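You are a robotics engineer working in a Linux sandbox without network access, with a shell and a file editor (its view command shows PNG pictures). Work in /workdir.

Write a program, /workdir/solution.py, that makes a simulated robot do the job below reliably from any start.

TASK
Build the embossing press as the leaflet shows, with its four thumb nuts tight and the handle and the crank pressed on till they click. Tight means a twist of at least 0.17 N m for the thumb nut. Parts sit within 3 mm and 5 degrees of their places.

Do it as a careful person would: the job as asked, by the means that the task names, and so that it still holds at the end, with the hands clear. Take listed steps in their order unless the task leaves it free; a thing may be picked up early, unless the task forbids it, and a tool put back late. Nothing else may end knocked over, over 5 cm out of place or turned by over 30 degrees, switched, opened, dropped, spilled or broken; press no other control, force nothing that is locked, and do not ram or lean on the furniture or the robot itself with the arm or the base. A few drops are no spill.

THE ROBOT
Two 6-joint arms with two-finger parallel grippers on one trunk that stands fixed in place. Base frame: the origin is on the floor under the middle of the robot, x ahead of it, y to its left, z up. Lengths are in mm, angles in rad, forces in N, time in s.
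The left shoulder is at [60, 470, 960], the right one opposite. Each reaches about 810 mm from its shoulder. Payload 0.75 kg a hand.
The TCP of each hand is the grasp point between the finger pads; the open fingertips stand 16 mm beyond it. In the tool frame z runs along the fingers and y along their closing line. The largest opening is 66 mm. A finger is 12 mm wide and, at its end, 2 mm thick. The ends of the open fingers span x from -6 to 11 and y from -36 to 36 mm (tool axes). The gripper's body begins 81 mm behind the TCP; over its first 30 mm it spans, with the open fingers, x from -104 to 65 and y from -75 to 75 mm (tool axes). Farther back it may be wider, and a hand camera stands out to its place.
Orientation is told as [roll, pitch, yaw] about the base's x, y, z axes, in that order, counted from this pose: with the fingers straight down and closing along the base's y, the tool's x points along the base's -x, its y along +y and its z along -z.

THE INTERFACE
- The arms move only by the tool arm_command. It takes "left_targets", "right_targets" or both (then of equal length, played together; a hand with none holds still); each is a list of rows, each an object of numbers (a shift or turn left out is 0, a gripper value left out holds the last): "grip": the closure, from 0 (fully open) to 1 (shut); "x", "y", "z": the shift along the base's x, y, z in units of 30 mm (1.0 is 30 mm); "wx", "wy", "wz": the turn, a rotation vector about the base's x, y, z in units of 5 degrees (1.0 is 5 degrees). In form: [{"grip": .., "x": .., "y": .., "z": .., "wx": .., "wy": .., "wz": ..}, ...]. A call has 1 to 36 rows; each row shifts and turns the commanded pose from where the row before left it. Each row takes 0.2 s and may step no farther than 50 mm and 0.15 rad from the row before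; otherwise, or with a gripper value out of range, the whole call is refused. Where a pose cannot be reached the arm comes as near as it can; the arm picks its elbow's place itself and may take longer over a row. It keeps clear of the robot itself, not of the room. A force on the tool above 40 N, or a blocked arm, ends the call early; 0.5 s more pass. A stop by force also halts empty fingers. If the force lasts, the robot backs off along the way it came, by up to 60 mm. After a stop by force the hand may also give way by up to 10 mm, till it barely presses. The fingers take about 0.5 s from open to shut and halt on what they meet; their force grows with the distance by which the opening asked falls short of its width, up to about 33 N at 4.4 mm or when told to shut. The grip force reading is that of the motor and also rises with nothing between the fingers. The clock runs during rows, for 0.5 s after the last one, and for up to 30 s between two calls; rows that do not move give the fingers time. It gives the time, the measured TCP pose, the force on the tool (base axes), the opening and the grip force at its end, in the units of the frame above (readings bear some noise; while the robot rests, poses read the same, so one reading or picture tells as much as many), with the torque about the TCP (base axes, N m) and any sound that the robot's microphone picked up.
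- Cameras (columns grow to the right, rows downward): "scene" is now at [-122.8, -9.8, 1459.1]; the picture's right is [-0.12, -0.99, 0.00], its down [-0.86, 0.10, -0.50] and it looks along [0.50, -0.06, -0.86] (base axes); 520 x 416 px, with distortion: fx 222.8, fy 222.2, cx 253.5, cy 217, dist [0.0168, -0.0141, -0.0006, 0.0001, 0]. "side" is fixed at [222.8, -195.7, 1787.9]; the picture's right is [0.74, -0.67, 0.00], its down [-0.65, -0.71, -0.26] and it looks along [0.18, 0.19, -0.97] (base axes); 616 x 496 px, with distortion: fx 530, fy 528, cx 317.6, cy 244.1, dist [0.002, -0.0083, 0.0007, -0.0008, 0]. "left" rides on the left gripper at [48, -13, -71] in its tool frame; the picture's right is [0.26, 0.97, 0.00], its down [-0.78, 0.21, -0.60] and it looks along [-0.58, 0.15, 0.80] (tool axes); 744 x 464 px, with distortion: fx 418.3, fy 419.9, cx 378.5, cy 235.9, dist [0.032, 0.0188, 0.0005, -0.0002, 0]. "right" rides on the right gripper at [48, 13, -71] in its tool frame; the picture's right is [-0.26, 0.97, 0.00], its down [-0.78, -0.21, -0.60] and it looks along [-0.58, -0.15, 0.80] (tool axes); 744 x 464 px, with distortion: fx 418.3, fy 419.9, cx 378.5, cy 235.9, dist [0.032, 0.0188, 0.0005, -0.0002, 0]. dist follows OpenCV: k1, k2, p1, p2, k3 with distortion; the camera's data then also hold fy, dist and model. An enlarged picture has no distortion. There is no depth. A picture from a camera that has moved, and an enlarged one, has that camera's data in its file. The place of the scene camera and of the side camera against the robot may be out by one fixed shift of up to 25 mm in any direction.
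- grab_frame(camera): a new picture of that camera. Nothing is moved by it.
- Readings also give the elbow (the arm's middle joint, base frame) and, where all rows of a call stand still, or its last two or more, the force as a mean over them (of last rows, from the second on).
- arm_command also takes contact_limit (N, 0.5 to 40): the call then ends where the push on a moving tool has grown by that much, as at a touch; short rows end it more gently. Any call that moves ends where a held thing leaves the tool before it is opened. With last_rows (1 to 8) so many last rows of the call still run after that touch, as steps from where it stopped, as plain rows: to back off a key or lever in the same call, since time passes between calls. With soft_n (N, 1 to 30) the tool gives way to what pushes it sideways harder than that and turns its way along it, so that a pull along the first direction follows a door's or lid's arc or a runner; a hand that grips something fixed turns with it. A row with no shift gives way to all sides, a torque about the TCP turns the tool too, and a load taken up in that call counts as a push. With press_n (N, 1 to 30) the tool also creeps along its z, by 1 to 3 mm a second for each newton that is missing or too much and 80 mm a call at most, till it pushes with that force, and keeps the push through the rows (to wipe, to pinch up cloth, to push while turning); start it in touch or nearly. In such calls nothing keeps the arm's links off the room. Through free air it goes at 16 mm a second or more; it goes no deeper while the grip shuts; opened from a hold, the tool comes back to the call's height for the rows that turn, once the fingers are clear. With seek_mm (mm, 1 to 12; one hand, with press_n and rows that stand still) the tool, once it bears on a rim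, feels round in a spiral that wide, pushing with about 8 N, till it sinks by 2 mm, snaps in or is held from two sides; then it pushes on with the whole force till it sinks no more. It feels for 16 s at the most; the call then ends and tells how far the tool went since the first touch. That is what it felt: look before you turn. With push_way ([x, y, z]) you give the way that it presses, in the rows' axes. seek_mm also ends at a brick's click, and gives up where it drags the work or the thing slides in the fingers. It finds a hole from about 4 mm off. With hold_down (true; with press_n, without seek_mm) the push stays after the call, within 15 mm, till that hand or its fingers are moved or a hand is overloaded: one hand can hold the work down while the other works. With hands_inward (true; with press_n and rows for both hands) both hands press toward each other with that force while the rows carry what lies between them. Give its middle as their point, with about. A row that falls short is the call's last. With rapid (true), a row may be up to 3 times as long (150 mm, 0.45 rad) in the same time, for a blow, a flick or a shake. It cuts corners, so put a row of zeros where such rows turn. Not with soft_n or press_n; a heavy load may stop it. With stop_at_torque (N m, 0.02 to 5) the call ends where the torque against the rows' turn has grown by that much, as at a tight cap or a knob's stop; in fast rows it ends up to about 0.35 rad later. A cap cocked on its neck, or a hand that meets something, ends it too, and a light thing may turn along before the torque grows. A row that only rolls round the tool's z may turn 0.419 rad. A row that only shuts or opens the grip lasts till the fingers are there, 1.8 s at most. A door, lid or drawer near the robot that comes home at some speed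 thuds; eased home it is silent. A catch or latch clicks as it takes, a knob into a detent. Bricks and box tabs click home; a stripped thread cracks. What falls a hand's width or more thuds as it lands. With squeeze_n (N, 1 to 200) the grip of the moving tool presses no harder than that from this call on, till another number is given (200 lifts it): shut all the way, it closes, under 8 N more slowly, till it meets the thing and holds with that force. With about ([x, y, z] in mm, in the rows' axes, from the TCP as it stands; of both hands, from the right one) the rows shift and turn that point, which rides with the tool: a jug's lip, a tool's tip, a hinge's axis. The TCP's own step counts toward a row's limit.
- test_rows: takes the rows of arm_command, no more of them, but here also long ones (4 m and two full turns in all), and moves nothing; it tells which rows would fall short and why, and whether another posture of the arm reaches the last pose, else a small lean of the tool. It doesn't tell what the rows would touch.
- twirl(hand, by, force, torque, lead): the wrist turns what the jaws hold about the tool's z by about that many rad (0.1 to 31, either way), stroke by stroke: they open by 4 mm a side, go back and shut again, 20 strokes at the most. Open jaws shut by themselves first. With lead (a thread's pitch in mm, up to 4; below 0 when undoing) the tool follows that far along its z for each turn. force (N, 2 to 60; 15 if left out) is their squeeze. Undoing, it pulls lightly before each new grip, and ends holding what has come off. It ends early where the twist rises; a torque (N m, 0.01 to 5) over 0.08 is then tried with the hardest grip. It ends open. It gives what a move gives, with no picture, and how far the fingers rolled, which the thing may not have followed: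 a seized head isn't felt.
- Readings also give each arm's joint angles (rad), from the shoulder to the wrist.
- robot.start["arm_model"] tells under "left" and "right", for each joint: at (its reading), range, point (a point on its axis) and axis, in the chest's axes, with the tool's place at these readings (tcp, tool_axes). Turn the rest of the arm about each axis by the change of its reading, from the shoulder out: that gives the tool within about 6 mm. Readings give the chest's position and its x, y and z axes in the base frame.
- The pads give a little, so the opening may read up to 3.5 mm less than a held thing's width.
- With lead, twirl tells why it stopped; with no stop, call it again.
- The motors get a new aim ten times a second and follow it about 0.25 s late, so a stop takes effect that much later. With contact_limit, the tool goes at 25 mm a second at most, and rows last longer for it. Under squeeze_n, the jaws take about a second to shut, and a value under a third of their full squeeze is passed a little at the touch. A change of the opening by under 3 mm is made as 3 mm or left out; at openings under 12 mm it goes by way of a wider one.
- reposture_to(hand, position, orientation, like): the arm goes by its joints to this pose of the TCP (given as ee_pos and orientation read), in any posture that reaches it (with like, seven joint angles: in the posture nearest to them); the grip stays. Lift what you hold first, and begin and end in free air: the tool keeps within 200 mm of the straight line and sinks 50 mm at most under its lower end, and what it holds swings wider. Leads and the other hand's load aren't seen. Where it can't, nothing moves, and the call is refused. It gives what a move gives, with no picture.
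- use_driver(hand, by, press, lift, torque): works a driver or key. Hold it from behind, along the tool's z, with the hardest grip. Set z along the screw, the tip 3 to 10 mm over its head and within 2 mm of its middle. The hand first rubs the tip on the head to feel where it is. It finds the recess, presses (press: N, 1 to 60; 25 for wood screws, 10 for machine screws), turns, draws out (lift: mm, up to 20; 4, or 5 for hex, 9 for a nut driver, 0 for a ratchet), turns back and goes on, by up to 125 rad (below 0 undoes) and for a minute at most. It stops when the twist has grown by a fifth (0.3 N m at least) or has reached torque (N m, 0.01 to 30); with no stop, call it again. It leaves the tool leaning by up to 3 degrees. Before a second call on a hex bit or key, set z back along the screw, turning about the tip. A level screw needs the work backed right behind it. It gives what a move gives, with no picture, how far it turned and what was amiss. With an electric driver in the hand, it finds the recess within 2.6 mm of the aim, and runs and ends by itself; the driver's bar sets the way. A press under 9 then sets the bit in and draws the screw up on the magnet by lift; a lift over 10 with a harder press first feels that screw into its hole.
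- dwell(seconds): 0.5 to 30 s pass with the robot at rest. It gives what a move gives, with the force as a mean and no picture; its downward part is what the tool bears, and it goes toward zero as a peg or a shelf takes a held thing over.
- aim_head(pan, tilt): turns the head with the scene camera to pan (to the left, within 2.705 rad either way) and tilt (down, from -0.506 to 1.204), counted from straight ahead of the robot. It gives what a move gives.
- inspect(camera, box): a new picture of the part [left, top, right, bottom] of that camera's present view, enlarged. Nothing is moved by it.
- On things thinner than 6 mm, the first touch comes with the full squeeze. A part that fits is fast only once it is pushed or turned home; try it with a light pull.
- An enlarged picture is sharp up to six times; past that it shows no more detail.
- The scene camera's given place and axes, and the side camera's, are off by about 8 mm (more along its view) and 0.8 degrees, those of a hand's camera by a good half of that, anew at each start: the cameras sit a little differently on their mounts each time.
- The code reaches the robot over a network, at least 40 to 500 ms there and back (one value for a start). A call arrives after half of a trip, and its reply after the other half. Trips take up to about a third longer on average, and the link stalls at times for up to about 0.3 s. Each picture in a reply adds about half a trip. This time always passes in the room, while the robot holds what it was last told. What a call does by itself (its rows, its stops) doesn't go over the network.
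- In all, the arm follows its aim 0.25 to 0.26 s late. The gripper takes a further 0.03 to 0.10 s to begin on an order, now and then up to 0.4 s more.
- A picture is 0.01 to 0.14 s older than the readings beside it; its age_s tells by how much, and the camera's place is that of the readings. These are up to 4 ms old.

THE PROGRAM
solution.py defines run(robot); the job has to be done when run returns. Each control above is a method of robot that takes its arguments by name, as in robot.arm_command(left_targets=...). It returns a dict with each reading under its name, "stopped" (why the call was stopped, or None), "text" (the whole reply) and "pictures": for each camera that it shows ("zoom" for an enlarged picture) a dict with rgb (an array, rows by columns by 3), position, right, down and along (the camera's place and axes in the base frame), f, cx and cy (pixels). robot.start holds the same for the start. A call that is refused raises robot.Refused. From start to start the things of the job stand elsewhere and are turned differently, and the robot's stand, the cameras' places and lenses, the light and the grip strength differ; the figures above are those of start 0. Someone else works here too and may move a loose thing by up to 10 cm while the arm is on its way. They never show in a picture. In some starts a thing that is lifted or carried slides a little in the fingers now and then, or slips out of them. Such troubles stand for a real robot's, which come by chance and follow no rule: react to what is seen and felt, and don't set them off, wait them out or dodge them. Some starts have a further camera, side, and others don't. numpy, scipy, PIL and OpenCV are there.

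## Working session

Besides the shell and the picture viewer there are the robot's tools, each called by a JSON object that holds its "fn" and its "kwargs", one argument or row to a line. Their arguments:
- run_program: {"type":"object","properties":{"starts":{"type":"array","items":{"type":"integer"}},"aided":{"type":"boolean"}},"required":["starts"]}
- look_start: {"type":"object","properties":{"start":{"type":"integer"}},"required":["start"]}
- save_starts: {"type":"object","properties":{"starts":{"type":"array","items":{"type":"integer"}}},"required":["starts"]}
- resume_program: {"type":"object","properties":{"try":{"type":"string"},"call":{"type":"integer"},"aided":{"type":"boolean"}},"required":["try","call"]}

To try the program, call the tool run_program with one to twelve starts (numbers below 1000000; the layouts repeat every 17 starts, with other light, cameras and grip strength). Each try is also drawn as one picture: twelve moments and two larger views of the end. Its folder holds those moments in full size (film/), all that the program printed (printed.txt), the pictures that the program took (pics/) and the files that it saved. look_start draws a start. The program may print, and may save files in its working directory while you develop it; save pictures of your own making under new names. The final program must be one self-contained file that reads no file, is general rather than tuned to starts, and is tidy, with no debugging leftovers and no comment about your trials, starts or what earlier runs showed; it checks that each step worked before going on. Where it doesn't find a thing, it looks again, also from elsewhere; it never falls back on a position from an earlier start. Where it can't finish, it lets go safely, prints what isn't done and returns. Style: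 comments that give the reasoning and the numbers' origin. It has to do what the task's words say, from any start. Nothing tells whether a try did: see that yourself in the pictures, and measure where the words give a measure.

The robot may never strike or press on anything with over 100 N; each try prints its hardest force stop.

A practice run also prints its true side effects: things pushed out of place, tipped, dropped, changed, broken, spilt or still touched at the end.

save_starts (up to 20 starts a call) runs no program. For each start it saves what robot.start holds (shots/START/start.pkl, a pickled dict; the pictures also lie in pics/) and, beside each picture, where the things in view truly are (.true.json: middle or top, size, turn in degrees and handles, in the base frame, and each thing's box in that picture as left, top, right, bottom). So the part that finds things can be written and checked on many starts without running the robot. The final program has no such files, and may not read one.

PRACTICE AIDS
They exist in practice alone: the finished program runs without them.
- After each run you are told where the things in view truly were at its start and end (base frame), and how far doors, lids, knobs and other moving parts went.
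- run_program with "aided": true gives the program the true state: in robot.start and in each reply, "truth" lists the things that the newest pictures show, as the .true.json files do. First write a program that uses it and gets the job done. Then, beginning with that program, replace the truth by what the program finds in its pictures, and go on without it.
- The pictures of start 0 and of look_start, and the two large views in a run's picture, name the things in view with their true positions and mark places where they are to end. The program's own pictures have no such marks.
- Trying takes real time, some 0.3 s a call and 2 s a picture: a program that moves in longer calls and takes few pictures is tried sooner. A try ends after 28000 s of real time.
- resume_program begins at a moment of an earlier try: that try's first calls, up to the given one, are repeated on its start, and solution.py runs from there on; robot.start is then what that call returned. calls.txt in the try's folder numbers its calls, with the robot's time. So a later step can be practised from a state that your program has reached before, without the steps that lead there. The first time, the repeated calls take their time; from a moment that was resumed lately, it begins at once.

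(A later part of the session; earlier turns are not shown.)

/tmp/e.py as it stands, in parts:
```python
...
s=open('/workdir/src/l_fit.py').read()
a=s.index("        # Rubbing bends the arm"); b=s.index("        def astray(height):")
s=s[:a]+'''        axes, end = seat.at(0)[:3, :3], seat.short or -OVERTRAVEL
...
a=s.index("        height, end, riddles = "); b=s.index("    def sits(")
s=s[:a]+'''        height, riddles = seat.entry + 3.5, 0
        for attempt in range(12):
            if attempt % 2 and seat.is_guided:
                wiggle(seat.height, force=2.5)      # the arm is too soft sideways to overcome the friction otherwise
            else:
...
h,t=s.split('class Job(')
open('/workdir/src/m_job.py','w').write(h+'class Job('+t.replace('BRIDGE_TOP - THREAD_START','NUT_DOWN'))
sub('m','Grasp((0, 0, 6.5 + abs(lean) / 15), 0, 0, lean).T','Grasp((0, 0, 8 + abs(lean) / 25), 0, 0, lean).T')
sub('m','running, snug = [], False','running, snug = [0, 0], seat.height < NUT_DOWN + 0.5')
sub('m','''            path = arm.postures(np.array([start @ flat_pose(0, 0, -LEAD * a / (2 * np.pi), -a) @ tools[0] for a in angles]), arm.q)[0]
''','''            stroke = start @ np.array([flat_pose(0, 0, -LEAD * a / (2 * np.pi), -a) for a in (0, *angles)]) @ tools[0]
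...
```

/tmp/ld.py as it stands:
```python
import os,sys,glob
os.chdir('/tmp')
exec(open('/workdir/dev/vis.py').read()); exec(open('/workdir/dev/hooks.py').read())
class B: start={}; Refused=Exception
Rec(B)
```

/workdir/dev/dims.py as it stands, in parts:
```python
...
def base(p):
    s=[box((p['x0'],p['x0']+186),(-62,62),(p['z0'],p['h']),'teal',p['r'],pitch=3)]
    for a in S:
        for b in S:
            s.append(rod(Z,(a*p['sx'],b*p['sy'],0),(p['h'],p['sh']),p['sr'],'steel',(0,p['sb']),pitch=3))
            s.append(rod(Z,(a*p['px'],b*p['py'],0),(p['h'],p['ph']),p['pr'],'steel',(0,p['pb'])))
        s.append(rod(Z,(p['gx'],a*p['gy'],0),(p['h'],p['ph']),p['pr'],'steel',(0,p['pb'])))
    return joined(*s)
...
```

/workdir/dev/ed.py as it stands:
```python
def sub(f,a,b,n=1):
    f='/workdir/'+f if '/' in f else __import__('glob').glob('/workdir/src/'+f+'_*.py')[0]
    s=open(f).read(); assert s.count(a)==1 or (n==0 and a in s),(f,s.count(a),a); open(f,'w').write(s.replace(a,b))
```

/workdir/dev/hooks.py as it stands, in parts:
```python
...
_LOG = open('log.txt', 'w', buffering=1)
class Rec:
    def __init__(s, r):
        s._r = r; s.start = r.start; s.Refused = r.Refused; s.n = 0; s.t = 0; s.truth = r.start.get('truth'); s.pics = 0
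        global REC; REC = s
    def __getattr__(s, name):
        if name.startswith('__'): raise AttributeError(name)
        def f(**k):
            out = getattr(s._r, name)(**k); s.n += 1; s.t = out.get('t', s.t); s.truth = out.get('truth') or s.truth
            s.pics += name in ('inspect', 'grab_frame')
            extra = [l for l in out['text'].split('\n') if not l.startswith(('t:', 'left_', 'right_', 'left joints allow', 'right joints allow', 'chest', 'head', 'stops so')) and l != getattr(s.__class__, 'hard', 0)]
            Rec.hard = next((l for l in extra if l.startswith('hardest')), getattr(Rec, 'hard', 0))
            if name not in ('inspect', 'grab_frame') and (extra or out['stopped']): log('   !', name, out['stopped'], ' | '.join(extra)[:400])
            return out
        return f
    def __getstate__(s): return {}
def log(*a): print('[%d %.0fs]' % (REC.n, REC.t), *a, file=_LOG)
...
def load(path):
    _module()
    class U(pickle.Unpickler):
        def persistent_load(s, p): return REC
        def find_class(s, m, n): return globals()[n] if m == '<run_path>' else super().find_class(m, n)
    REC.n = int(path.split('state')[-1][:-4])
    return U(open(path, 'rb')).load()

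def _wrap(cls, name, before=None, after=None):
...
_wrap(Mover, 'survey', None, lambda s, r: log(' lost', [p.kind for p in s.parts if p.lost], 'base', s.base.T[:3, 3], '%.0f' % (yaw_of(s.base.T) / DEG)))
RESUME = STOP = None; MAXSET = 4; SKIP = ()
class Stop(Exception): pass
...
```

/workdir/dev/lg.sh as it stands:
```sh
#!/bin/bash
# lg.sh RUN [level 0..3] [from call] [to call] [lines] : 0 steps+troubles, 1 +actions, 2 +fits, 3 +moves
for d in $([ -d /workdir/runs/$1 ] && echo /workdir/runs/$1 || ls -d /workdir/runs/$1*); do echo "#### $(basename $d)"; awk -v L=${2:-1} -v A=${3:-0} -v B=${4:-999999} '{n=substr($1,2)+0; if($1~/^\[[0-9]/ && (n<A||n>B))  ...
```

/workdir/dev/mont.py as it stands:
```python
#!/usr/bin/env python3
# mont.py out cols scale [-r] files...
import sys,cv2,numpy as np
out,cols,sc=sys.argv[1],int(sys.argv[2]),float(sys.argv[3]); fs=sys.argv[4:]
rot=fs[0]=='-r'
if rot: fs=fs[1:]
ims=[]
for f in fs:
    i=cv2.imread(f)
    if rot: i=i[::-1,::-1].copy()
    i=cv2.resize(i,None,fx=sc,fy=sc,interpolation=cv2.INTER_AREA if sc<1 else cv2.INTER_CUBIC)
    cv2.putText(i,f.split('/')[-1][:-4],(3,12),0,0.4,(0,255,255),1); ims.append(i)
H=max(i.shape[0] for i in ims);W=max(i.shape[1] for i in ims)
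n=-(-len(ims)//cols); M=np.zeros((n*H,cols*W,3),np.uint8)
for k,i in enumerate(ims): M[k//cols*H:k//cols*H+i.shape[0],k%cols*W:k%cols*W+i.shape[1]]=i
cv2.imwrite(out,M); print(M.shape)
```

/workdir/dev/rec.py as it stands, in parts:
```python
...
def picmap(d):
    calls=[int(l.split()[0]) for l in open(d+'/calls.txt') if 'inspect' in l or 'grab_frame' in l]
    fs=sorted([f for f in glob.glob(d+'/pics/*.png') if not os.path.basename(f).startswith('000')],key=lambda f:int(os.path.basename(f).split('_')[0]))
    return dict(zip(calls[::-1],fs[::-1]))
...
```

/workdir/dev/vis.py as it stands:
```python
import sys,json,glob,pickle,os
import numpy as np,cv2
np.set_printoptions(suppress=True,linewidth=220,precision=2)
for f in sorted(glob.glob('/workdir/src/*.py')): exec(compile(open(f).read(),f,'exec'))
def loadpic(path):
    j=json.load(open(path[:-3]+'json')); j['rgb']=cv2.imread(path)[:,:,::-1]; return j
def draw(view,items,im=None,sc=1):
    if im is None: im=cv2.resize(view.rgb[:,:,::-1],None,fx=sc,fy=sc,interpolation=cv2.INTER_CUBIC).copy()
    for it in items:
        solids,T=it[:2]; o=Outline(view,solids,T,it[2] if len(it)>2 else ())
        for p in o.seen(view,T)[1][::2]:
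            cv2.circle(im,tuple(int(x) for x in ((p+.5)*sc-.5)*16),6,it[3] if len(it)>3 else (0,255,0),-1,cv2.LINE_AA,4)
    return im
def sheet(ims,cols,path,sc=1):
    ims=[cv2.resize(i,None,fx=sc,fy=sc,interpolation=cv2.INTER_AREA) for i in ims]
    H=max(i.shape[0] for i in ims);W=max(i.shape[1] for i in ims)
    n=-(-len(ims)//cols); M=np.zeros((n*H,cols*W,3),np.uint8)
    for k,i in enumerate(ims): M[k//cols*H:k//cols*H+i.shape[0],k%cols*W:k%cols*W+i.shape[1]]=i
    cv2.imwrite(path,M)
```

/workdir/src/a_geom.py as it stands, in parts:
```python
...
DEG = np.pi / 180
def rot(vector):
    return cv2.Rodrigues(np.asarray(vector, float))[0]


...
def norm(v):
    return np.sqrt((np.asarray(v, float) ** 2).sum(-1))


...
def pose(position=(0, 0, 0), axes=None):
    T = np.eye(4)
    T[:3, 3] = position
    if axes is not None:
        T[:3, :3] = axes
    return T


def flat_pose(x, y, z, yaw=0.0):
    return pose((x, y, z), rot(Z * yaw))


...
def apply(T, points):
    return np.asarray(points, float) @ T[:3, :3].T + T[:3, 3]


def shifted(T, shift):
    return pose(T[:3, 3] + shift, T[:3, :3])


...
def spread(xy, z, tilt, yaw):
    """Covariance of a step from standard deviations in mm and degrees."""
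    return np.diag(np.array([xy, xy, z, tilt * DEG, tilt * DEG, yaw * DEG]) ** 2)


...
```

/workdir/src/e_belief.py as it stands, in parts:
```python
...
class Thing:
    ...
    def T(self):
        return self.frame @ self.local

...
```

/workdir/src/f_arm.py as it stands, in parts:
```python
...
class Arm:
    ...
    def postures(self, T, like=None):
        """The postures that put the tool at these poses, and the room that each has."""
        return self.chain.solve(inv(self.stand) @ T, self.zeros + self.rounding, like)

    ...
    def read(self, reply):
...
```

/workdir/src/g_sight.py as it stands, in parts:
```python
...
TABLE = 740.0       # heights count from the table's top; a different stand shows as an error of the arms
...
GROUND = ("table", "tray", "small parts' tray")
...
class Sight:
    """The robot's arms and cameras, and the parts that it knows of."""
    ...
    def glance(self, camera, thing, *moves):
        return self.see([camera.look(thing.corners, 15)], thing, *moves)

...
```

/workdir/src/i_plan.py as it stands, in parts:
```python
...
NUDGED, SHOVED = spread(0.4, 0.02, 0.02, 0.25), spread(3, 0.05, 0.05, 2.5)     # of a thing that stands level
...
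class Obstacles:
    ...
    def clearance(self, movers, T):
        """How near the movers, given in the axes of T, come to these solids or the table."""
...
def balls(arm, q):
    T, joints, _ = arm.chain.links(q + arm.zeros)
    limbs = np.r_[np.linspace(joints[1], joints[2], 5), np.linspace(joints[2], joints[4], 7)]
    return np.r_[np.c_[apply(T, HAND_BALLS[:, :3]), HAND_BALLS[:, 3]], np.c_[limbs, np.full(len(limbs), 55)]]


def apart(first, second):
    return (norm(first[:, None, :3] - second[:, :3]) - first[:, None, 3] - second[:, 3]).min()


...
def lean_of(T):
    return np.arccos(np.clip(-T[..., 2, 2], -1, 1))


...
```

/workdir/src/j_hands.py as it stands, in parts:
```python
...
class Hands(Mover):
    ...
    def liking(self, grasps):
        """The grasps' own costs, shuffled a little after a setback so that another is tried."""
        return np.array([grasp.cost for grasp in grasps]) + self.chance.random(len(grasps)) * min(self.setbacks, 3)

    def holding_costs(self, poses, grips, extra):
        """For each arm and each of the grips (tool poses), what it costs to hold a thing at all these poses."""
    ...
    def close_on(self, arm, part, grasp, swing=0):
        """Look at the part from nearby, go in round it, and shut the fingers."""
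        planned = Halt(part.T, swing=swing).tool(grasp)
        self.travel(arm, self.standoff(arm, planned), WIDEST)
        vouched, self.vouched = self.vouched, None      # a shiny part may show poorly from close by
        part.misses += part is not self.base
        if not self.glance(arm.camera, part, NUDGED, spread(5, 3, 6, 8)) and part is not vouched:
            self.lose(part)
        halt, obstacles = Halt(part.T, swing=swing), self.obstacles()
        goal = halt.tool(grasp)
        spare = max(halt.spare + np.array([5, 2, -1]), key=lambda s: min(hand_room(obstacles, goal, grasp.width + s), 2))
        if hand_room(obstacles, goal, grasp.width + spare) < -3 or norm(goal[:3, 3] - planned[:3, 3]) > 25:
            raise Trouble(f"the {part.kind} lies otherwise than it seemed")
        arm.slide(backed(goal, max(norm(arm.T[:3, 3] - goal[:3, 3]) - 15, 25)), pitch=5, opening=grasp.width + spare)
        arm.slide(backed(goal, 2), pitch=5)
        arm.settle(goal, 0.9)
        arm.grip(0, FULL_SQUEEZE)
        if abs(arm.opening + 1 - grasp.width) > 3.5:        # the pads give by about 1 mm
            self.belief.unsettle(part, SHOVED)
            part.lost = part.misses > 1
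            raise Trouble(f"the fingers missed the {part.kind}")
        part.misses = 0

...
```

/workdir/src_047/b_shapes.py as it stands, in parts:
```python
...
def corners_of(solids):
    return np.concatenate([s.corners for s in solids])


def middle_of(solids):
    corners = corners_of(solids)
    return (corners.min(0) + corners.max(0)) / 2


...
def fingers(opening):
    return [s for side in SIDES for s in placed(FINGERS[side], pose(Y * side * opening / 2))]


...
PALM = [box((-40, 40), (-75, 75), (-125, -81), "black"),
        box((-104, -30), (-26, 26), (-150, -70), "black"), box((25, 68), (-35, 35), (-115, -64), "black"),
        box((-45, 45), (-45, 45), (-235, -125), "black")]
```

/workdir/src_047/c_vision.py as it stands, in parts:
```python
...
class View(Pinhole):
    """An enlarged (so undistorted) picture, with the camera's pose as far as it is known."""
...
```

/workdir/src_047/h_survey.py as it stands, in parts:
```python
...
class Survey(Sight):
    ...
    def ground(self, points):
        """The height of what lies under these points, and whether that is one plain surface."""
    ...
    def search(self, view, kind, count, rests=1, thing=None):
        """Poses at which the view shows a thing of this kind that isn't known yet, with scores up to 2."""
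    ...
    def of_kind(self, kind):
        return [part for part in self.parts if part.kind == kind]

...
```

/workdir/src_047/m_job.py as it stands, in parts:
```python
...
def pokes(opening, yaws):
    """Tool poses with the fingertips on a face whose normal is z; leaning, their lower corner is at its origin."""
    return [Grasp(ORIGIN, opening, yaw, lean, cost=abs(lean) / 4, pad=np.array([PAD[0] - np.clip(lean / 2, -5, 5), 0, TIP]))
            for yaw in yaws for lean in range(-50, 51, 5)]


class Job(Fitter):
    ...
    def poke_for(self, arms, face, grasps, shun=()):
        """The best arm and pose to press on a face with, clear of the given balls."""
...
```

```bash
cd /workdir; ls runs/048_start34/o | grep -E "^21[2-7].*handle"; python dev/mont.py v/a.png 3 0.65 runs/048_start34/o/21[2-7]*handle*; cat src/h_survey.py
```

```text
2121l_handle22.jpg
2129s_handle22.jpg
2131l_handle22.jpg
2153l_handle22.jpg
2170l_handle22.jpg
2177l_handle22.jpg
(600, 1452, 3)


# ----------------------------------------------------------------------------------------------
# Finding things whose place isn't known: colour patches suggest places, the outline in colour
# picks the likely turns, and the edges decide.
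# ----------------------------------------------------------------------------------------------

# The colour by which a kind is spotted, and about how wide (mm) that patch is.
MARKS = {"base": ("teal", 130), "tray": ("wood", 250), "frame": ("teal", 40), "guard": ("red", 35),
         "bridge": ("teal", 65), "feed plate": ("white", 50), "brass roller": ("brass", 35),
         "steel roller": ("white", 16), "crank": ("red", 18), "block": ("bronze", 32), "nut": ("yellow", 23),
         "handle": ("black", 24), "pad": ("black", 24)}
RAISED = {"bridge": 9, "steel roller": 1, "brass roller": 1}      # by their holders on the tray
WORKPLACE = np.array([(x, y, TABLE) for x in (220, 830) for y in (-640, 600)])     # as far as the arms reach


class Survey(Sight):
    def __init__(self, robot):
        super().__init__(robot)
        self.head = self.base = self.table = None
        self.trays = []

    def on_table(self, points, margin=0.0):
        inside = ((points[..., :2] > WORKPLACE[0, :2]) & (points[..., :2] < WORKPLACE[-1, :2])).all(-1)
        return inside if self.table is None else inside & (apply(inv(self.table.T), points)[..., 0] > margin)

    def ground(self, points):
        """The height of what lies under these points, and whether that is one plain surface."""
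        for tray_ in self.trays:
            local = apply(inv(tray_.T), points)[:, :2]
            beyond = (np.abs(local) - (155, 130)).max(1)
            if beyond.min() < 3:
                plain = beyond.max() < -6 and all(norm(local - s.middle[:2]).min() > 15 for s in tray_.solids[5:])
                return TABLE + TRAY_FLOOR * (beyond < 0).mean(), plain
        return TABLE, True

    def leeway(self, solids, T, across, yaw):
        """The doubt about a shape that lies at about T. On a rim or holder it may be 4 mm higher at one end."""
        corners = apply(T, corners_of(solids))
        if solids[0].colour == "wood" or self.ground(corners)[1]:
            return spread(across, 0.3, 0.2, yaw)
        return spread(across, 3, 4 / norm(corners - corners.mean(0)).max() / DEG, yaw)

    def search(self, view, kind, count, rests=1, thing=None):
        """Poses at which the view shows a thing of this kind that isn't known yet, with scores up to 2."""
        view.T = view.camera.T
        colour, width = MARKS[kind]
        solids = SHAPES[kind] + [s for p in self.parts if thing and p.holder is thing for s in placed(p.solids, p.local)]
        screens = self.in_front(view, thing)
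        colours = Colours(view, screens)
        floor = view.on_level(np.mgrid[:view.size[0], :view.size[1]].T, TABLE + 10)
        scale = view.f / norm(floor[view.size[1] // 2, view.size[0] // 2] - view.eye)
        mark = corners_of([s for s in solids if s.colour == colour])
        reach = int(0.8 * scale * norm(mark - mark.mean(0)).max())
        found = []
        for pixel in colours.patches(colour, width * scale, self.on_table(floor, -10), count + 4):
            guesses = []
            level = self.ground(floor[None, pixel[1], pixel[0]])[0]
            level += RAISED.get(kind, 0) * (level > TABLE)
            for up in RESTS.get(kind, [Z])[:rests]:
                period = 360 / len(LIKE.get(kind, [0])) if abs(up[2]) == 1 else 360
                for yaw in np.arange(0, period, 30 if period < 90 else 7.5) * DEG:
                    T = resting(kind, up, Z * level, yaw)
                    spot = apply(T, mark.mean(0))
                    guesses.append(colours.match(solids, shifted(T, view.on_level(pixel, spot[2]) - spot), reach))
            guesses.sort(key=lambda guess: -guess[0])
            guesses = [guess for guess in guesses[:40] if guess[0] > max(0.38, guesses[0][0] - 0.15)]
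            if guesses:
                near = near_sight(view, screens, apply(guesses[0][1], corners_of(solids)))
                guesses.sort(key=lambda guess: -guess[0] - 2 * rough_fit(view, solids, guess[1], near, 6)[2])
                found.append(max((self.weigh(view, colours, solids, T, near) for _, T in guesses[:2 + rests]),
                                 key=lambda weighed: weighed[0]))
        return found

    def weigh(self, view, colours, solids, T, screens):
        """Fit a guess to the edges, and score it by edges and colours."""
        doubt = self.leeway(solids, T, 5, 3) + self.belief.doubt(Thing(None, T), view.camera)
        fit = locate(view, solids, T, doubt, screens, 6)
        return fit.quality + colours.match(solids, fit.T)[0], fit.T, T

    def best_found(self, views, kind, count, rests=1, thing=None):
        """Of what the views show, the best few that don't overlap: each with its view, fit and guess."""
        found = [(score, view, T, guess) for view in views for score, T, guess in self.search(view, kind, count, rests, thing)]
        chosen = []
        for score, view, T, guess in sorted(found, key=lambda f: -f[0]):
            if score > (1.25 if kind in ("nut", "feed plate") else 1.1) and all(gap(SHAPES[kind], T, cloud(placed(SHAPES[kind], c[1]), 3)) > 3
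                                    or norm(T[:3, 3] - c[1][:3, 3]) > 0.8 * MARKS[kind][1] for c in chosen):
                chosen.append((view, T, guess))
        return chosen[:count]

    def adopt(self, thing, view, T, guess):
        """Take a found pose for the thing, and learn from the view about both the thing and the camera."""
        doubt = self.leeway(thing.solids, guess, 60, 20)
        self.belief.put(thing, guess, doubt)
        doubt = self.belief.doubt(thing, view.camera)
        fit = refine(view, thing.solids, T, guess, doubt, self.screens(view, thing), spread(1, 1, 1, 1))
        fit.T = view.camera.T @ inv(view.T) @ fit.T
        self.belief.learn(thing, view.camera, fit)
        return thing

    def new_part(self, kind, T=np.eye(4), cov=np.eye(6)):
        self.parts.append(self.belief.add(Thing(kind, T), cov))
        return self.parts[-1]

    def of_kind(self, kind):
        return [part for part in self.parts if part.kind == kind]

    def take_stock(self, views, wanted, rests=1):
        """Find the wanted things that aren't known yet."""
        for kind, count in wanted.items():
            missing = count - len(self.of_kind(kind))
            if missing > 0:
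                for found in self.best_found(views, kind, missing, max(rests, 2 * (kind == "handle"))):
                    self.adopt(self.new_part(kind), *found)

    def furniture(self, tiles, wide):
        """Find the two trays, and from them the table's near edge and the leaflet behind them."""
        self.take_stock(tiles, {"tray": 2})
        self.trays = sorted(self.of_kind("tray"), key=lambda t: -t.T[1, 3])
        if len(self.trays) < 2:
            raise Trouble("the trays aren't both in sight")
        for tray_ in self.trays:
            tray_.local = flat_pose(*tray_.T[:3, 3], wrap(yaw_of(tray_.T), np.pi))
        self.trays[0].kind = "small parts' tray"
        self.trays[0].solids = SHAPES[self.trays[0].kind]
        between = pose(np.mean([t.T[:3, 3] for t in self.trays], axis=0))
        self.table = self.new_part("table", shifted(between, -X * 205), spread(12, 0.01, 0.01, 1))
        self.see(tiles[1:2], self.table)
        self.see([wide], self.new_part("leaflet", shifted(between, X * 220), spread(25, 0.1, 0.1, 4)))
```

View /workdir/v/a.png

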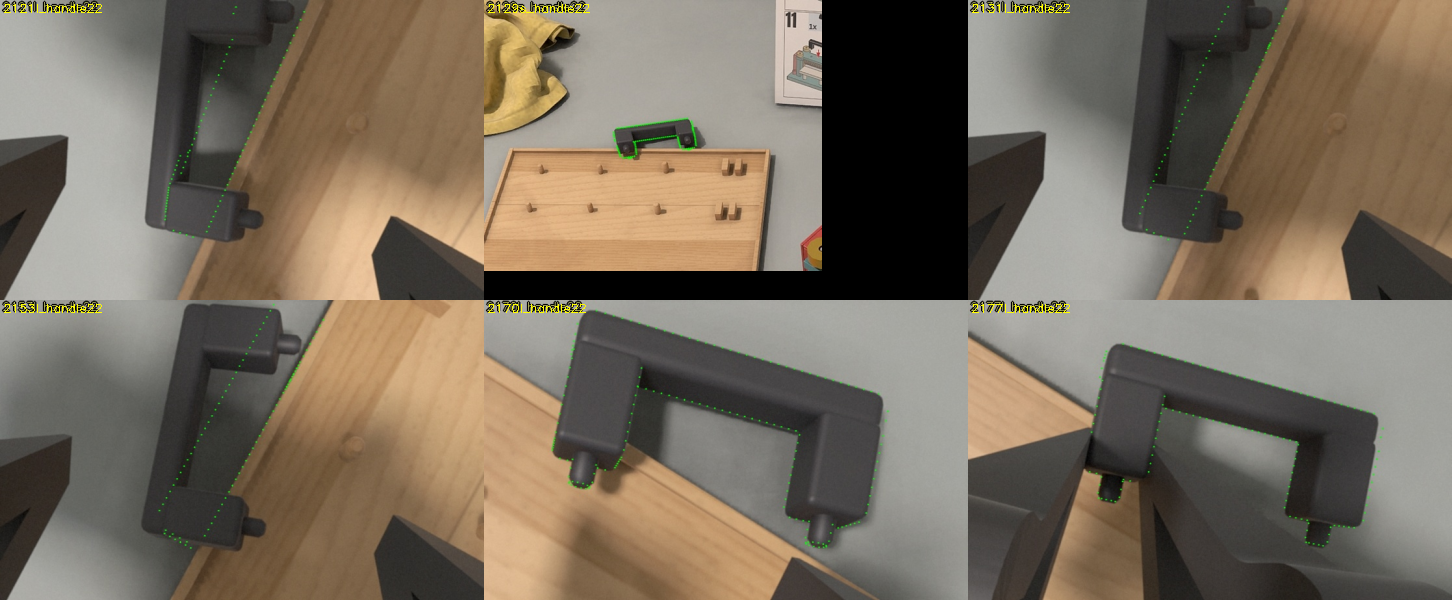

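```bash
cd /workdir; cat > /tmp/t.py <<'E'
exec(open('/workdir/dev/rec.py').read())
Sight.fit=_fit
old=Survey.leeway
def new(self, solids, T, across, yaw):
    corners = apply(T, corners_of(solids))
    level, plain = self.ground(corners)
    if solids[0].colour == "wood" or plain:
        return spread(across, 0.3, 0.2, yaw)
    rise = TABLE + 10 - level
    return spread(across, 3, rise / norm(corners - corners.mean(0)).max() / DEG, yaw)
ims=[]
for d in sorted(glob.glob('/workdir/runs/048_start*'))+sorted(glob.glob('/workdir/runs/046_start*')):
    fs=sorted(glob.glob(d+'/state*.pkl'), key=lambda f:int(f.split('state')[-1][:-4]))
    try: J=load(fs[0])
    except Exception as e: print(d,e); continue
    pm=picmap(d); h=J.of_kind('handle')[0]; n=int(fs[0].split('state')[-1][:-4])
    v=View(loadpic(pm[n-3]),J.head.T); v.camera=J.head; o=d[-11:]
    for f in (old,new):
        Survey.leeway=f; r=max(J.search(v,'handle',1,2,h),key=lambda f:f[0]); o+=' | %.2f %s up %s'%(r[0],apply(r[1],middle_of(h.solids)).round(0),r[1][2,:3].round(1))
    print(o)
E
python /tmp/t.py
```

```text
048_start24 | 1.73 [651. 145. 754.] up [ 0.1  1.  -0. ] | 1.73 [651. 145. 754.] up [ 0.1  1.  -0. ]
048_start25 | 1.43 [560.  84. 749.] up [0. 1. 0.] | 1.37 [560.  85. 749.] up [-0.  1.  0.]
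048_start26 | 1.49 [572.  69. 748.] up [-0.1  1.   0.3] | 1.49 [572.  69. 748.] up [-0.1  1.   0.3]
048_start27 | 1.41 [599. 163. 755.] up [0.  1.  0.1] | 1.41 [605. 164. 749.] up [0.  1.  0.1]
048_start29 | 1.30 [604. 189. 759.] up [ 0.1 -0.3  0.9] | 1.33 [604. 189. 759.] up [ 0.1 -0.3  0.9]
048_start34 | 1.17 [672. 244. 756.] up [-0.1 -0.1  1. ] | 1.22 [673. 245. 756.] up [-0.1 -0.2  1. ]
048_start35 | 1.46 [674.  96. 748.] up [-0.1  1.   0. ] | 1.46 [674.  96. 748.] up [-0.1  1.   0. ]
048_start36 | 1.20 [537. 249. 765.] up [ 0. -0.  1.] | 1.27 [550. 315. 765.] up [-0.1  0.   1. ]
048_start38 | 1.51 [602.  69. 750.] up [-0.1  1.  -0.3] | 1.52 [608.  69. 744.] up [-0.   1.  -0.3]
048_start45 | 1.34 [757. 216. 747.] up [ 0.1  1.  -0. ] | 1.34 [757. 216. 747.] up [ 0.1  1.  -0. ]
048_start47 | 1.62 [649.  77. 747.] up [-0.  1. -0.] | 1.62 [649.  77. 747.] up [-0.  1. -0.]
048_start48 | 1.20 [578. 124. 747.] up [-0.1  1.  -0.1] | 1.37 [581. 128. 745.] up [-0.1  1.  -0.3]Traceback (most recent call last):
  File "/tmp/t.py", line 17, in <module>
    v=View(loadpic(pm[n-3]),J.head.T); v.camera=J.head; o=d[-11:]
                   ~~^^^^^
KeyError: 19
```

```bash
cd /workdir; cat > /tmp/e4.py <<'E'
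exec(open('/workdir/dev/ed.py').read())
sub('h','''On a rim or holder it may be 4 mm higher at one end."""
        corners = apply(T, corners_of(solids))
        if solids[0].colour == "wood" or self.ground(corners)[1]:
            return spread(across, 0.3, 0.2, yaw)
        return spread(across, 3, 4 / norm(''','''One end may lie on a tray's rim, 10 mm over the table."""
        corners = apply(T, corners_of(solids))
        level, plain = self.ground(corners)
        if plain or solids[0].colour == "wood":
            return spread(across, 0.3, 0.2, yaw)
        return spread(across, 3, (TABLE + 10 - level) / norm(''')
sub('j','''        vouched, self.vouched = self.vouched, None      # a shiny part may show poorly from close by
        part.misses += part is not self.base
        if not self.glance(arm.camera, part, NUDGED, spread(5, 3, 6, 8)) and part is not vouched:
''','''        part.misses += part is not self.base
        # A shiny part may show poorly from close by, so it is trusted when it has just been found again.
        vouched, self.vouched = part is self.vouched and (part.solids[0].colour != "black" or part.misses > 3), None
        if not self.glance(arm.camera, part, NUDGED, spread(5, 3, 6, 8)) and not vouched:
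''')
E
python /tmp/e4.py; dev/lg.sh 048_start24 1 1525 1680 40 | grep -v " fit " | cut -c1-130; dev/lg.sh 048_start34 1 1900 2085 60 | grep -v " fit " | cut -c1-130
```

```text
#### 048_start24
[1532 2351s] let_go right F[3 4 -0] w35.1
[1539 2357s] study True rel [-0.1 0.1 -5.9] h -5.9 tilt 0.4 yaw -0.0 F[1 0 -2] w66.0
[1539 2357s] == STEP 25 snap_on crank cpu 157
[1539 2357s] take crank13 left lean 52 sw 0 at [444.5 185 754] room 2.0
[1546 2376s] shut want 15.6 F[-1 1 3] w14.4 miss [1 -0.1 0.7 -0.1 0.1 -0.1]
[1548 2378s] put_down left [316.1 105 743.3]
[1552 2390s] let_go left F[-6 8 13] w14.4
[1558 2397s] take crank13 right lean 23 sw 0 at [338.2 104.8 757.1] room 6.8
[1565 2414s] shut want 16.0 F[-2 -8 2] w15.0 miss [-0 0.2 0 0 -0.3 -0.2]
[1567 2416s] insert right lean 45
[1567 2416s] !! the right arm doesn't reach @ snap_on>mount>insert>travel
[1571 2420s] put_down right [486 -128.5 743.3]
[1575 2432s] let_go right F[-3 -2 4] w15.0
[1581 2439s] take crank13 right lean 14 sw 0 at [490.2 -105.1 757.2] room 8.4
[1587 2453s] shut want 16.0 F[-4 -3 1] w15.3 miss [0.2 0.4 -0.3 -0.1 0.1 -0]
[1589 2455s] insert right lean 53
[1595 2477s] study True rel [32.3 2.9 -2.2] h 32.3 tilt 0.9 yaw -0.9 F[-2 -2 4] w15.3
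[1599 2481s] study True rel [16.4 1.3 0.8] h 16.4 tilt 0.2 yaw 0.1 F[-0 -1 -2] w15.3
[1608 2489s] study True rel [14.7 1.6 -2.5] h 14.7 tilt 0.6 yaw -0.3 F[-13 -19 14] w15.3
[1613 2492s] study True rel [17.7 0.2 -0.1] h 17.7 tilt 0.2 yaw -0.2 F[1 2 -2] w15.3
[1618 2500s] study True rel [3.1 -0 -0.4] h 3.1 tilt 0.1 yaw -0.1 F[-16 -21 19] w15.3
[1618 2500s] let_go right F[-16 -21 19] w15.3
[1625 2509s] study True rel [7.1 0.4 0.1] h 7.1 tilt 4.3 yaw -2.1 F[-0 0 -1] w65.7
[1625 2509s] press bridge left lean 0
[1639 2529s] press crank right lean 60
[1649 2541s] ! heard: snap
[1655 2551s] == STEP 26 snap_on handle cpu 169
[1655 2551s] take handle22 left lean 22 sw 0 at [632.4 149.1 754.1] room 1.4
[1664 2567s] shut want 15.6 F[9 -4 -0] w15.0 miss [1.9 -0 -0.5 0.1 -0.4 0.1]
[1666 2569s] put_down left [372.5 192.1 753]
[1671 2588s] let_go left F[-3 5 10] w15.0
[1677 2595s] take handle22 left lean 21 sw 0 at [386.3 193.8 754] room 3.9
#### 048_start34
[1981 3241s] let_go right F[2 3 -0] w35.2
[1988 3248s] study True rel [0.2 -0.1 -5.9] h -5.9 tilt 0.3 yaw -0.2 F[2 2 -2] w66.0
[1988 3248s] == STEP 25 snap_on crank cpu 207
[1988 3248s] take crank13 left lean 52 sw 0 at [453 189.9 754] room 2.1
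[1999 3271s] shut want 15.6 F[-1 -0 -0] w14.5 miss [0.3 -1.3 1.3 -0.1 -0.2 -0.4]
[2001 3273s] put_down left [331.1 105 743.3]
[2005 3285s] let_go left F[-4 4 13] w14.5
[2011 3292s] take crank13 right lean 37 sw 0 at [352.4 105 757] room 6.2
[2017 3311s] shut want 16.0 F[-2 -7 2] w15.1 miss [0.5 0.8 1.6 0.3 -0.1 -0]
[2019 3313s] insert right lean 31
[2025 3335s] study True rel [36.8 0.8 -2.6] h 36.8 tilt 1.3 yaw 0.1 F[1 -0 2] w15.1 SLID [-0.8 0.7 -0 -8.6 -0.6 -5.5]
[2025 3335s] !! the right arm doesn't reach @ snap_on>mount>insert>centre>slide
[2029 3340s] put_down right [523.1 -110.6 743.3]
[2034 3357s] let_go right F[1 1 1] w15.1
[2040 3365s] take crank13 right lean 14 sw 0 at [535.8 -90.6 757] room 8.2
[2048 3382s] shut want 16.0 F[4 2 3] w15.1 miss [-0.5 0.7 0.4 0.1 -0.1 0.4]
[2050 3384s] insert right lean 54
[2056 3400s] study True rel [34.3 3.8 -2.5] h 34.3 tilt 0.8 yaw -0.8 F[-2 -2 3] w15.1
[2063 3407s] study True rel [16.7 1.5 1] h 16.7 tilt 0.2 yaw -0.0 F[0 0 -4] w15.1
[2072 3416s] study True rel [14.4 1.2 -2.9] h 14.4 tilt 0.8 yaw -0.0 F[-13 -17 14] w15.1
[2076 3420s] study True rel [18.5 -0 -0.4] h 18.5 tilt 0.1 yaw -0.1 F[2 2 0] w15.1
[2081 3429s] study True rel [2.3 -0 -0.6] h 2.3 tilt 0.2 yaw 0.1 F[-17 -22 19] w15.1
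[2081 3429s] let_go right F[-17 -22 19] w15.1
```

```bash
cd /workdir; cat > /tmp/e5.py <<'E'
exec(open('/workdir/dev/ed.py').read())
sub('dev/hooks.py','''            s.pics += name in''','''            pickle.dump((s.n, name, k if name == 'inspect' else None, {a: b for a, b in out.items() if a not in ('pictures', 'text')}), _REP); _REP.flush()
            if s.n > CAP: log('== FAILED call cap'); print('CAP'); raise Stop()
            s.pics += name in''')
sub('dev/hooks.py','''class Rec:
''','''_REP = open('replies.pkl', 'wb'); CAP = 2700
class Rec:
''')
sub('dev/hooks.py','''RESUME = STOP = None''','''_wrap(Sight, 'see_fingers', None, lambda s, r, arm, v: log(' fingers', arm.name, '%.1f' % r, arm.camera.local[:3, 3]))
RESUME = STOP = None''')
E
python /tmp/e5.py; (OMP_NUM_THREADS=1 python dev/mock.py 7 2>&1 | tail -8 & OMP_NUM_THREADS=1 python dev/mock.py 11 2>&1 | tail -8; wait) | cut -c1-200; cat dev/mock.py | head -120
```

```text
## 11 46s cpu 1643s sim bas:L15 bas:R30 AT [471. -14.] -138 fra:L15>15 fra:L15>15 blo:L22>23 blo:L22>22 ste:R21>7(0.2) blo:L22>22 blo:L23>23 bra:R18>18 pad:L15>15(-0.4) pad:L23>23 gua:L30>30(-1.4) fee
## 7 47s cpu 1600s sim bas:R15 bas:L30 bas:R30 AT [415. -21.] -131 fra:L0>0 fra:L8>7 blo:L15>15 blo:L15>15 ste:R15>5(0.6) blo:L8>7 blo:L15>15 bra:R0>0 pad:L7>7(-0.3) pad:L16>16 gua:L9>9 fee:R14>19(0.4
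# kinematic mock of the whole job on the stored layouts: mock.py [-v] n...
exec(open('/workdir/dev/vis.py').read())
import time,traceback
np.set_printoptions(precision=0)
VERB='-v' in sys.argv
LAY=pickle.load(open('/workdir/dev/layouts.pkl','rb'))
class Bot:
    class Refused(Exception): pass
OUT=[]; ROWS=[0]
def note(s):
    OUT.append(s)
    if VERB: print(s)
def play(self,path,free=True,push=ORIGIN,opening=None,rapid=False):
    assert np.abs(np.diff(np.array([self.q]+list(path)),axis=0)).max()<1.2,'jump'
    self.q=np.array(path[-1]); self.T=self.pose_at(self.q); ROWS[0]+=len(path)+4
    if opening is not None: self.opening=min(opening,66)
    if np.max(norm(push))>23: self.clicks+=1
    self.twist=.5*(self.squeeze==200 and self.opening<30)
def grip(self,o,squeeze=None):
    self.squeeze=squeeze or self.squeeze; self.opening=min(o,66) if o>0 else (self.want or 22.7); self.want=None
Arm.play=play; Arm.grip=grip; Arm.align=lambda s:None; Arm.reposture=lambda s,q:(note("REPOSTURE"),setattr(s,"q",q),play(s,[q])); Arm.want=None
Camera.look=lambda *a,**k:None; Sight.see=lambda *a,**k:True
_c=Hands.close_on
def close_on(self,arm,part,g,sw=0):
    arm.want=g.width-1; r=hand_room(self.obstacles(part),part.T@g.T,g.width+9)
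    note('%s:%s%.0f%s'%(part.kind[:3],arm.name[0].upper(),lean_of(part.T@g.T)/DEG,'(%.1f)'%r if r<1 else '')); sw and note('sw%d'%sw); _c(self,arm,part,g,sw)
Hands.close_on=close_on
_p=Hands.put_down
def put_down(self,arm,T): note('>%s'%T[:2,3]); _p(self,arm,T)
Hands.put_down=put_down
_i=Fitter.insert
def insert(self,arm,seat,t):
    T=seat.at(seat.short)@t@inv(seat.part.local); r=hand_room(self.obstacles(seat.part),T,arm.opening+3)
    note('>%.0f%s'%(lean_of(T)/DEG,'(%.1f)'%r if r<1 else '')); _i(self,arm,seat,t); arm.slide(T)
Fitter.insert=insert
_s=Job.stroke
def stroke(self,seat):
    arm,t=_s(self,seat); note('turn:%s%.0f/%.0f'%(arm.name[0].upper(),lean_of(t[0])/DEG,len(t)*7.5)); return arm,t
Job.stroke=stroke
_pr=Job.press
def press(self,arm,part,face,g,f):
    arm.want=.1; note('press:%s%.0f'%(arm.name[0].upper(),lean_of(part.T@face@g.T)/DEG)); _pr(self,arm,part,face,g,f)
Job.press=press
_r=Mover.route
def route(self,arm,goal,o):
    r=_r(self,arm,goal,o)
    if r[0]>6: note('LACK%.0f'%r[0])
    return r
Mover.route=route
def persist(self,step,*a):
    for self.setbacks in range(2):
        try:
            r=step(*a)
            if step.__name__=='set_base': note('AT %s %.0f'%(self.base.T[:2,3],yaw_of(self.base.T)/DEG))
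            return r
        except Trouble as e:
            note('!!%s'%e)
            if VERB: traceback.print_exc()
            self.recover()
    raise Trouble('gave up')
Fitter.persist=persist
def survey(self):
    off=np.array([0,0,TABLE-LAY[self.n][0][1][2,3]])
    for k,T in LAY[self.n]: self.new_part(k,shifted(T,off*(k=='base')))
    self.base=self.parts[0]; self.trays=self.of_kind("small parts' tray")+self.of_kind('tray'); self.table=self.of_kind('table')[0]
    for a in self.arms: a.play=lambda *x,**k:None; a.q=a.postures(pose((300,a.side*400,1080),DOWN))[0]; a.T=a.pose_at(a.q); del a.play
Mover.survey=survey
Mover.refind=lambda s,p:(note('refind'),setattr(p,'lost',False))
if os.environ.get('ONLY'):     # kinds that are just put in their seats
    _m=Fitter.mount
    def mount(self,seat):
        if seat.kind in os.environ['ONLY'].split(','): return _m(self,seat)
        seat.part=[p for p in self.of_kind(seat.kind) if p.holder is None][0]; self.belief.put(seat.part,seat.at(-5.7*(seat.kind=='nut')),NUDGED,self.base)
    Fitter.mount=mount
    if 'nut' not in os.environ['ONLY']: Job.screw_down=lambda s,x:None
    if 'base' not in os.environ['ONLY']:
        def set_base(s): s.base.local=on_top(*s.stand_for_press(Floor(s,s.trays)))
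        Bench.set_base=set_base; Mover.calibrate=lambda s:None
if os.environ.get('X'): exec(open(os.environ['X']).read())
for n in [int(a) for a in sys.argv[1:] if a.isdigit()]:
    b=Bot(); b.start=pickle.load(open('/workdir/shots/%d/start.pkl'%n,'rb')); J=Job(b); J.n=n; OUT.clear(); ROWS[0]=0; t=time.time()
    try:
        for s in J.steps():
            if VERB: print('==',s,'%.0fs'%(time.time()-t))
    except Trouble as e: note('FAILED')
    except Exception: note(traceback.format_exc()[-700:])
    print('##',n,'%.0fs cpu %.0fs sim'%(time.time()-t,ROWS[0]*.2),' '.join(OUT).replace(' >','>'),flush=True)
```

```bash
cd /workdir; (ONLY=handle,crank,base OMP_NUM_THREADS=1 python dev/mock.py 1 2 3 4 5 6 7 8 9 > /tmp/a.txt 2>&1 & ONLY=handle,crank,base OMP_NUM_THREADS=1 python dev/mock.py 10 11 12 13 14 15 16 17 > /tmp/b.txt 2>&1; wait); cat /tmp/a.txt /tmp/b.txt | sed 's/bas:[LR][0-9]* //g' | cut -c1-330
```

```text
## 1 11s cpu 302s sim blo:L15>[415. 360.] AT [465. -71.] -130 cra:L52>[376.  45.] cra:R44>22 press:L25 press:R65 REPOSTURE han:L41(-1.9)>[490. 123.] han:L23>68 REPOSTURE REPOSTURE press:R0
## 2 10s cpu 292s sim AT [372. -58.] -127 cra:L53>[363. 127.] cra:R52>18 press:L5 press:R60 REPOSTURE han:L36>[353. 132.] han:L23>68 REPOSTURE REPOSTURE press:R0
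## 3 12s cpu 317s sim blo:L8>[490. 150.] AT [386. -16.] -123 cra:L52>[301. 105.] cra:R22>46 REPOSTURE press:L0 press:R61 han:L30>[415. 168.] han:L23>68 REPOSTURE REPOSTURE press:R0
## 4 12s cpu 302s sim blo:L0>[325. 360.] AT [377. -70.] -129 cra:L53>[378. 112.] cra:R44>25 press:L10 press:R60 REPOSTURE han:L28(-1.7) sw30>[352. 128.] han:L23>67 REPOSTURE REPOSTURE press:R0
## 5 24s cpu 327s sim blo:L0>[295. 165.] AT [351.  -6.] -117 cra:L48(-1.9) REPOSTURE>[292. 195.] REPOSTURE cra:L19>[516.  37.] cra:R52(0.9)>16 press:L0 press:R64 REPOSTURE han:L38>53(-0.1) REPOSTURE press:L0
## 6 12s cpu 279s sim blo:L0>[355. 420.] AT [399.  -9.] -125 cra:L52>[373. 159.] REPOSTURE cra:R44(0.8)>25 REPOSTURE press:L0 press:R61 REPOSTURE han:L22>22 REPOSTURE press:R0
## 7 12s cpu 332s sim AT [415. -21.] -131 cra:L52>[367. 135.] cra:R44>23 press:L5 press:R61 REPOSTURE han:L42>[372. 177.] han:L23>67 REPOSTURE REPOSTURE press:R0
## 8 13s cpu 334s sim blo:L0>[325. 390.] han:L22>[405. 409.] AT [377. -41.] -131 cra:L52>[378. 142.] cra:R52>18 press:L5 press:R60 REPOSTURE han:L23>67 REPOSTURE REPOSTURE press:R0
## 9 13s cpu 190s sim blo:L8>[310. 330.] AT [ 366. -110.] -136 cra:L53>[382.  75.] cra:R30>39 REPOSTURE !!no hand can press there refind REPOSTURE !!no hand can press there FAILED
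## 10 11s cpu 297s sim AT [384.  -3.] -129 cra:L53>[322. 150.] cra:R37>31 press:L0 press:R60 REPOSTURE han:L17>[395. 183.] han:L23>67 REPOSTURE REPOSTURE press:R0
## 11 9s cpu 203s sim AT [471. -14.] -138 cra:L52>[382.  75.] cra:R44>23 press:L15 press:R60 REPOSTURE !!there is no way to take the handle refind !!there is no way to take the handle FAILED
## 12 10s cpu 253s sim AT [374.  -6.] -127 cra:L52>[322. 150.] cra:R37>30 press:L0 press:R60 REPOSTURE han:L12>7 REPOSTURE press:R0
## 13 8s cpu 224s sim AT [ 363. -111.] -126 cra:L52>[367.  60.] cra:R37>31 press:L20 press:R60 han:L38>53(-0.2) press:R0
## 14 16s cpu 289s sim blo:L8>[460. 150.] AT [348. -22.] -119 cra:L53(0.0)>[352. 150.] cra:R44>25 press:L0 press:R56 REPOSTURE han:L13(-1.4)>[338. 183.] han:L38>52(-0.1) REPOSTURE press:L0
## 15 50s cpu 319s sim AT [360. -10.] -123 cra:L53(0.0)>[502. -30.] cra:R22>[486. -98.] cra:R44>23 press:L0 press:R60 REPOSTURE han:L21>53(-0.1) REPOSTURE press:L0
## 16 10s cpu 312s sim AT [ 386. -125.] -131 cra:L52>[382.  60.] cra:R52>16 press:L25 press:R60 REPOSTURE han:L48(-2.1)>[428. 138.] han:L23>68 REPOSTURE press:R0
## 17 12s cpu 314s sim blo:L0>[370. 435.] AT [422.  -8.] -123 cra:L52>[373. 159.] REPOSTURE cra:R52>18 REPOSTURE press:L5 press:R65 REPOSTURE han:L26(-0.8)>[398. 198.] han:L23>67 REPOSTURE REPOSTURE press:L5 REPOSTURE
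```

```bash
cd /workdir; cat > /tmp/x.py <<'E'
_pf=Job.poke_for
def pf(self,arms,face,grasps,shun=()):
    try: return _pf(self,arms,face,grasps,shun)
    except Trouble:
        obstacles, off = self.obstacles(), face @ pose(4 * Z)
        costs = self.holding_costs(np.array([face, face @ pose(25 * Z)]), np.array([g.T for g in grasps]), self.liking(grasps))
        print('PF',[a.name for a in arms],face[:3,3],np.isfinite(costs).sum(1))
        for side,i in list(zip(*np.nonzero(np.isfinite(costs))))[:12]:
            g=grasps[i]; print(side,'lean %.0f'%(lean_of(face@g.T)/DEG),g.cost*4,'%.1f'%obstacles.clearance(fingers(0),off@g.T),'%.1f'%obstacles.clearance(PALM,off@g.T),[apart(balls(self.arms[side], self.arms[side].postures(face @ g.T)[0]), o) for o in shun])
        raise
Job.poke_for=pf
_sh=Hands.shove
def sh(self,p):
    print('shove',p.middle,p.T[:3,:3].round(1).tolist(),p.lost); _sh(self,p); print('  done',p.lost,[a.T[:3,3] for a in self.arms])
Hands.shove=sh
E
(X=/tmp/x.py ONLY=handle,crank,base OMP_NUM_THREADS=1 python dev/mock.py 9 > /tmp/a.txt 2>&1 & X=/tmp/x.py ONLY=handle,crank,base OMP_NUM_THREADS=1 python dev/mock.py 11 > /tmp/b.txt 2>&1; wait); head -14 /tmp/a.txt | cut -c1-200; cat /tmp/b.txt | cut -c1-200
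```

```text
PF ['left', 'right'] [ 292. -183.  784.] [ 0 67]
1 lean 47 45.0 3.3 -40.8 []
1 lean 52 40.0 3.2 -48.3 []
1 lean 56 35.0 3.4 -55.2 []
1 lean 61 30.0 3.5 -53.6 []
1 lean 66 25.0 3.5 -54.8 []
1 lean 48 50.0 0.1 -40.8 []
1 lean 60 35.0 1.9 -55.9 []
1 lean 64 30.0 3.5 -56.0 []
1 lean 69 25.0 3.2 -54.5 []
1 lean 57 50.0 -3.3 -54.4 []
1 lean 60 45.0 -2.2 -58.1 []
1 lean 63 40.0 -0.3 -59.0 []
PF ['left', 'right'] [ 292. -183.  784.] [ 0 67]
shove [756. 227. 747.] [[-0.8, 0.1, -0.6], [-0.6, 0.1, 0.8], [0.1, 1.0, -0.0]] False
  done False [array([468.,   6., 904.]), array([ 348., -123.,  819.])]
shove [756. 227. 747.] [[-0.8, 0.1, -0.6], [-0.6, 0.1, 0.8], [0.1, 1.0, -0.0]] False
  done False [array([468.,   6., 904.]), array([ 348., -123.,  819.])]
## 11 11s cpu 203s sim bas:L15 bas:R30 AT [471. -14.] -138 cra:L52>[382.  75.] cra:R44>23 press:L15 press:R60 REPOSTURE !!there is no way to take the handle refind !!there is no way to take the handle
```

```bash
cd /workdir; cat > /tmp/t.py <<'E'
exec(open('/tmp/ld.py').read())
J=load('/workdir/runs/048_start25/state1608.pkl')
c=J.of_kind('crank')[0]; c.local=shifted(c.local,X*6)
J.parts=[p for p in J.parts if p.kind not in GROUND or p is J.table]
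face=pose(X * 20.2, rot(Y * np.pi / 2)); gs=pokes(0, range(0, 360, 15))
print('heading ',list(range(-150,-104,5)))
for x,y in ((345,10),(350,-30),(370,-30),(360,-70),(380,-70),(366,-110),(385,-110),(386,-130),(400,-150),(370,-150)):
    o='%d %d d%.0f: '%(x,y,np.hypot(x-60,y+470))
    for a in range(-150,-104,5):
        J.base.local=flat_pose(x,y,TABLE,a*DEG)
        try: arm,g=J.poke_for(J.arms,c.T@face,gs); o+=' %s%.0f/%.0f'%(arm.name[0],lean_of(c.T@face@g.T)/DEG,g.cost*4)
        except Trouble: o+='   --- '
    print(o,flush=True)
E
python /tmp/t.py
```

```text
heading  [-150, -145, -140, -135, -130, -125, -120, -115, -110, -105]
345 10 d558:    ---    ---    ---    ---    ---    ---  r55/45 r59/40 r55/45 r64/30
350 -30 d527:    ---    ---    ---    ---    ---  r63/45 r55/45 r63/45 r59/40 r64/30
370 -30 d538:    ---    ---    ---    ---  r63/45 r59/40 r59/40 r60/35 r64/30 r64/30
360 -70 d500:    ---    ---    ---    ---    ---  r55/45 r59/40 r55/45 r59/40 r64/30
380 -70 d512:    ---    ---    ---  r60/50 r55/45 r59/40 r55/40 r59/40 r64/30 r60/35
366 -110 d472:    ---    ---    ---    ---  r60/50 r63/45 r55/45 r59/40 r64/30 r60/35
385 -110 d485:    ---    ---    ---  r63/45 r59/40 r59/40 r60/35 r59/40 r64/30 r60/35
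386 -130 d471:    ---    ---    ---  r51/50 r59/40 r63/45 r59/40 r59/40 r64/30 r60/35
400 -150 d467:    ---    ---  r63/45 r59/40 r63/45 r60/35 r59/40 r64/30 r60/35 r60/35
370 -150 d446:    ---    ---    ---    ---  r63/45 r55/45 r59/40 r59/40 r55/40 r60/35
```

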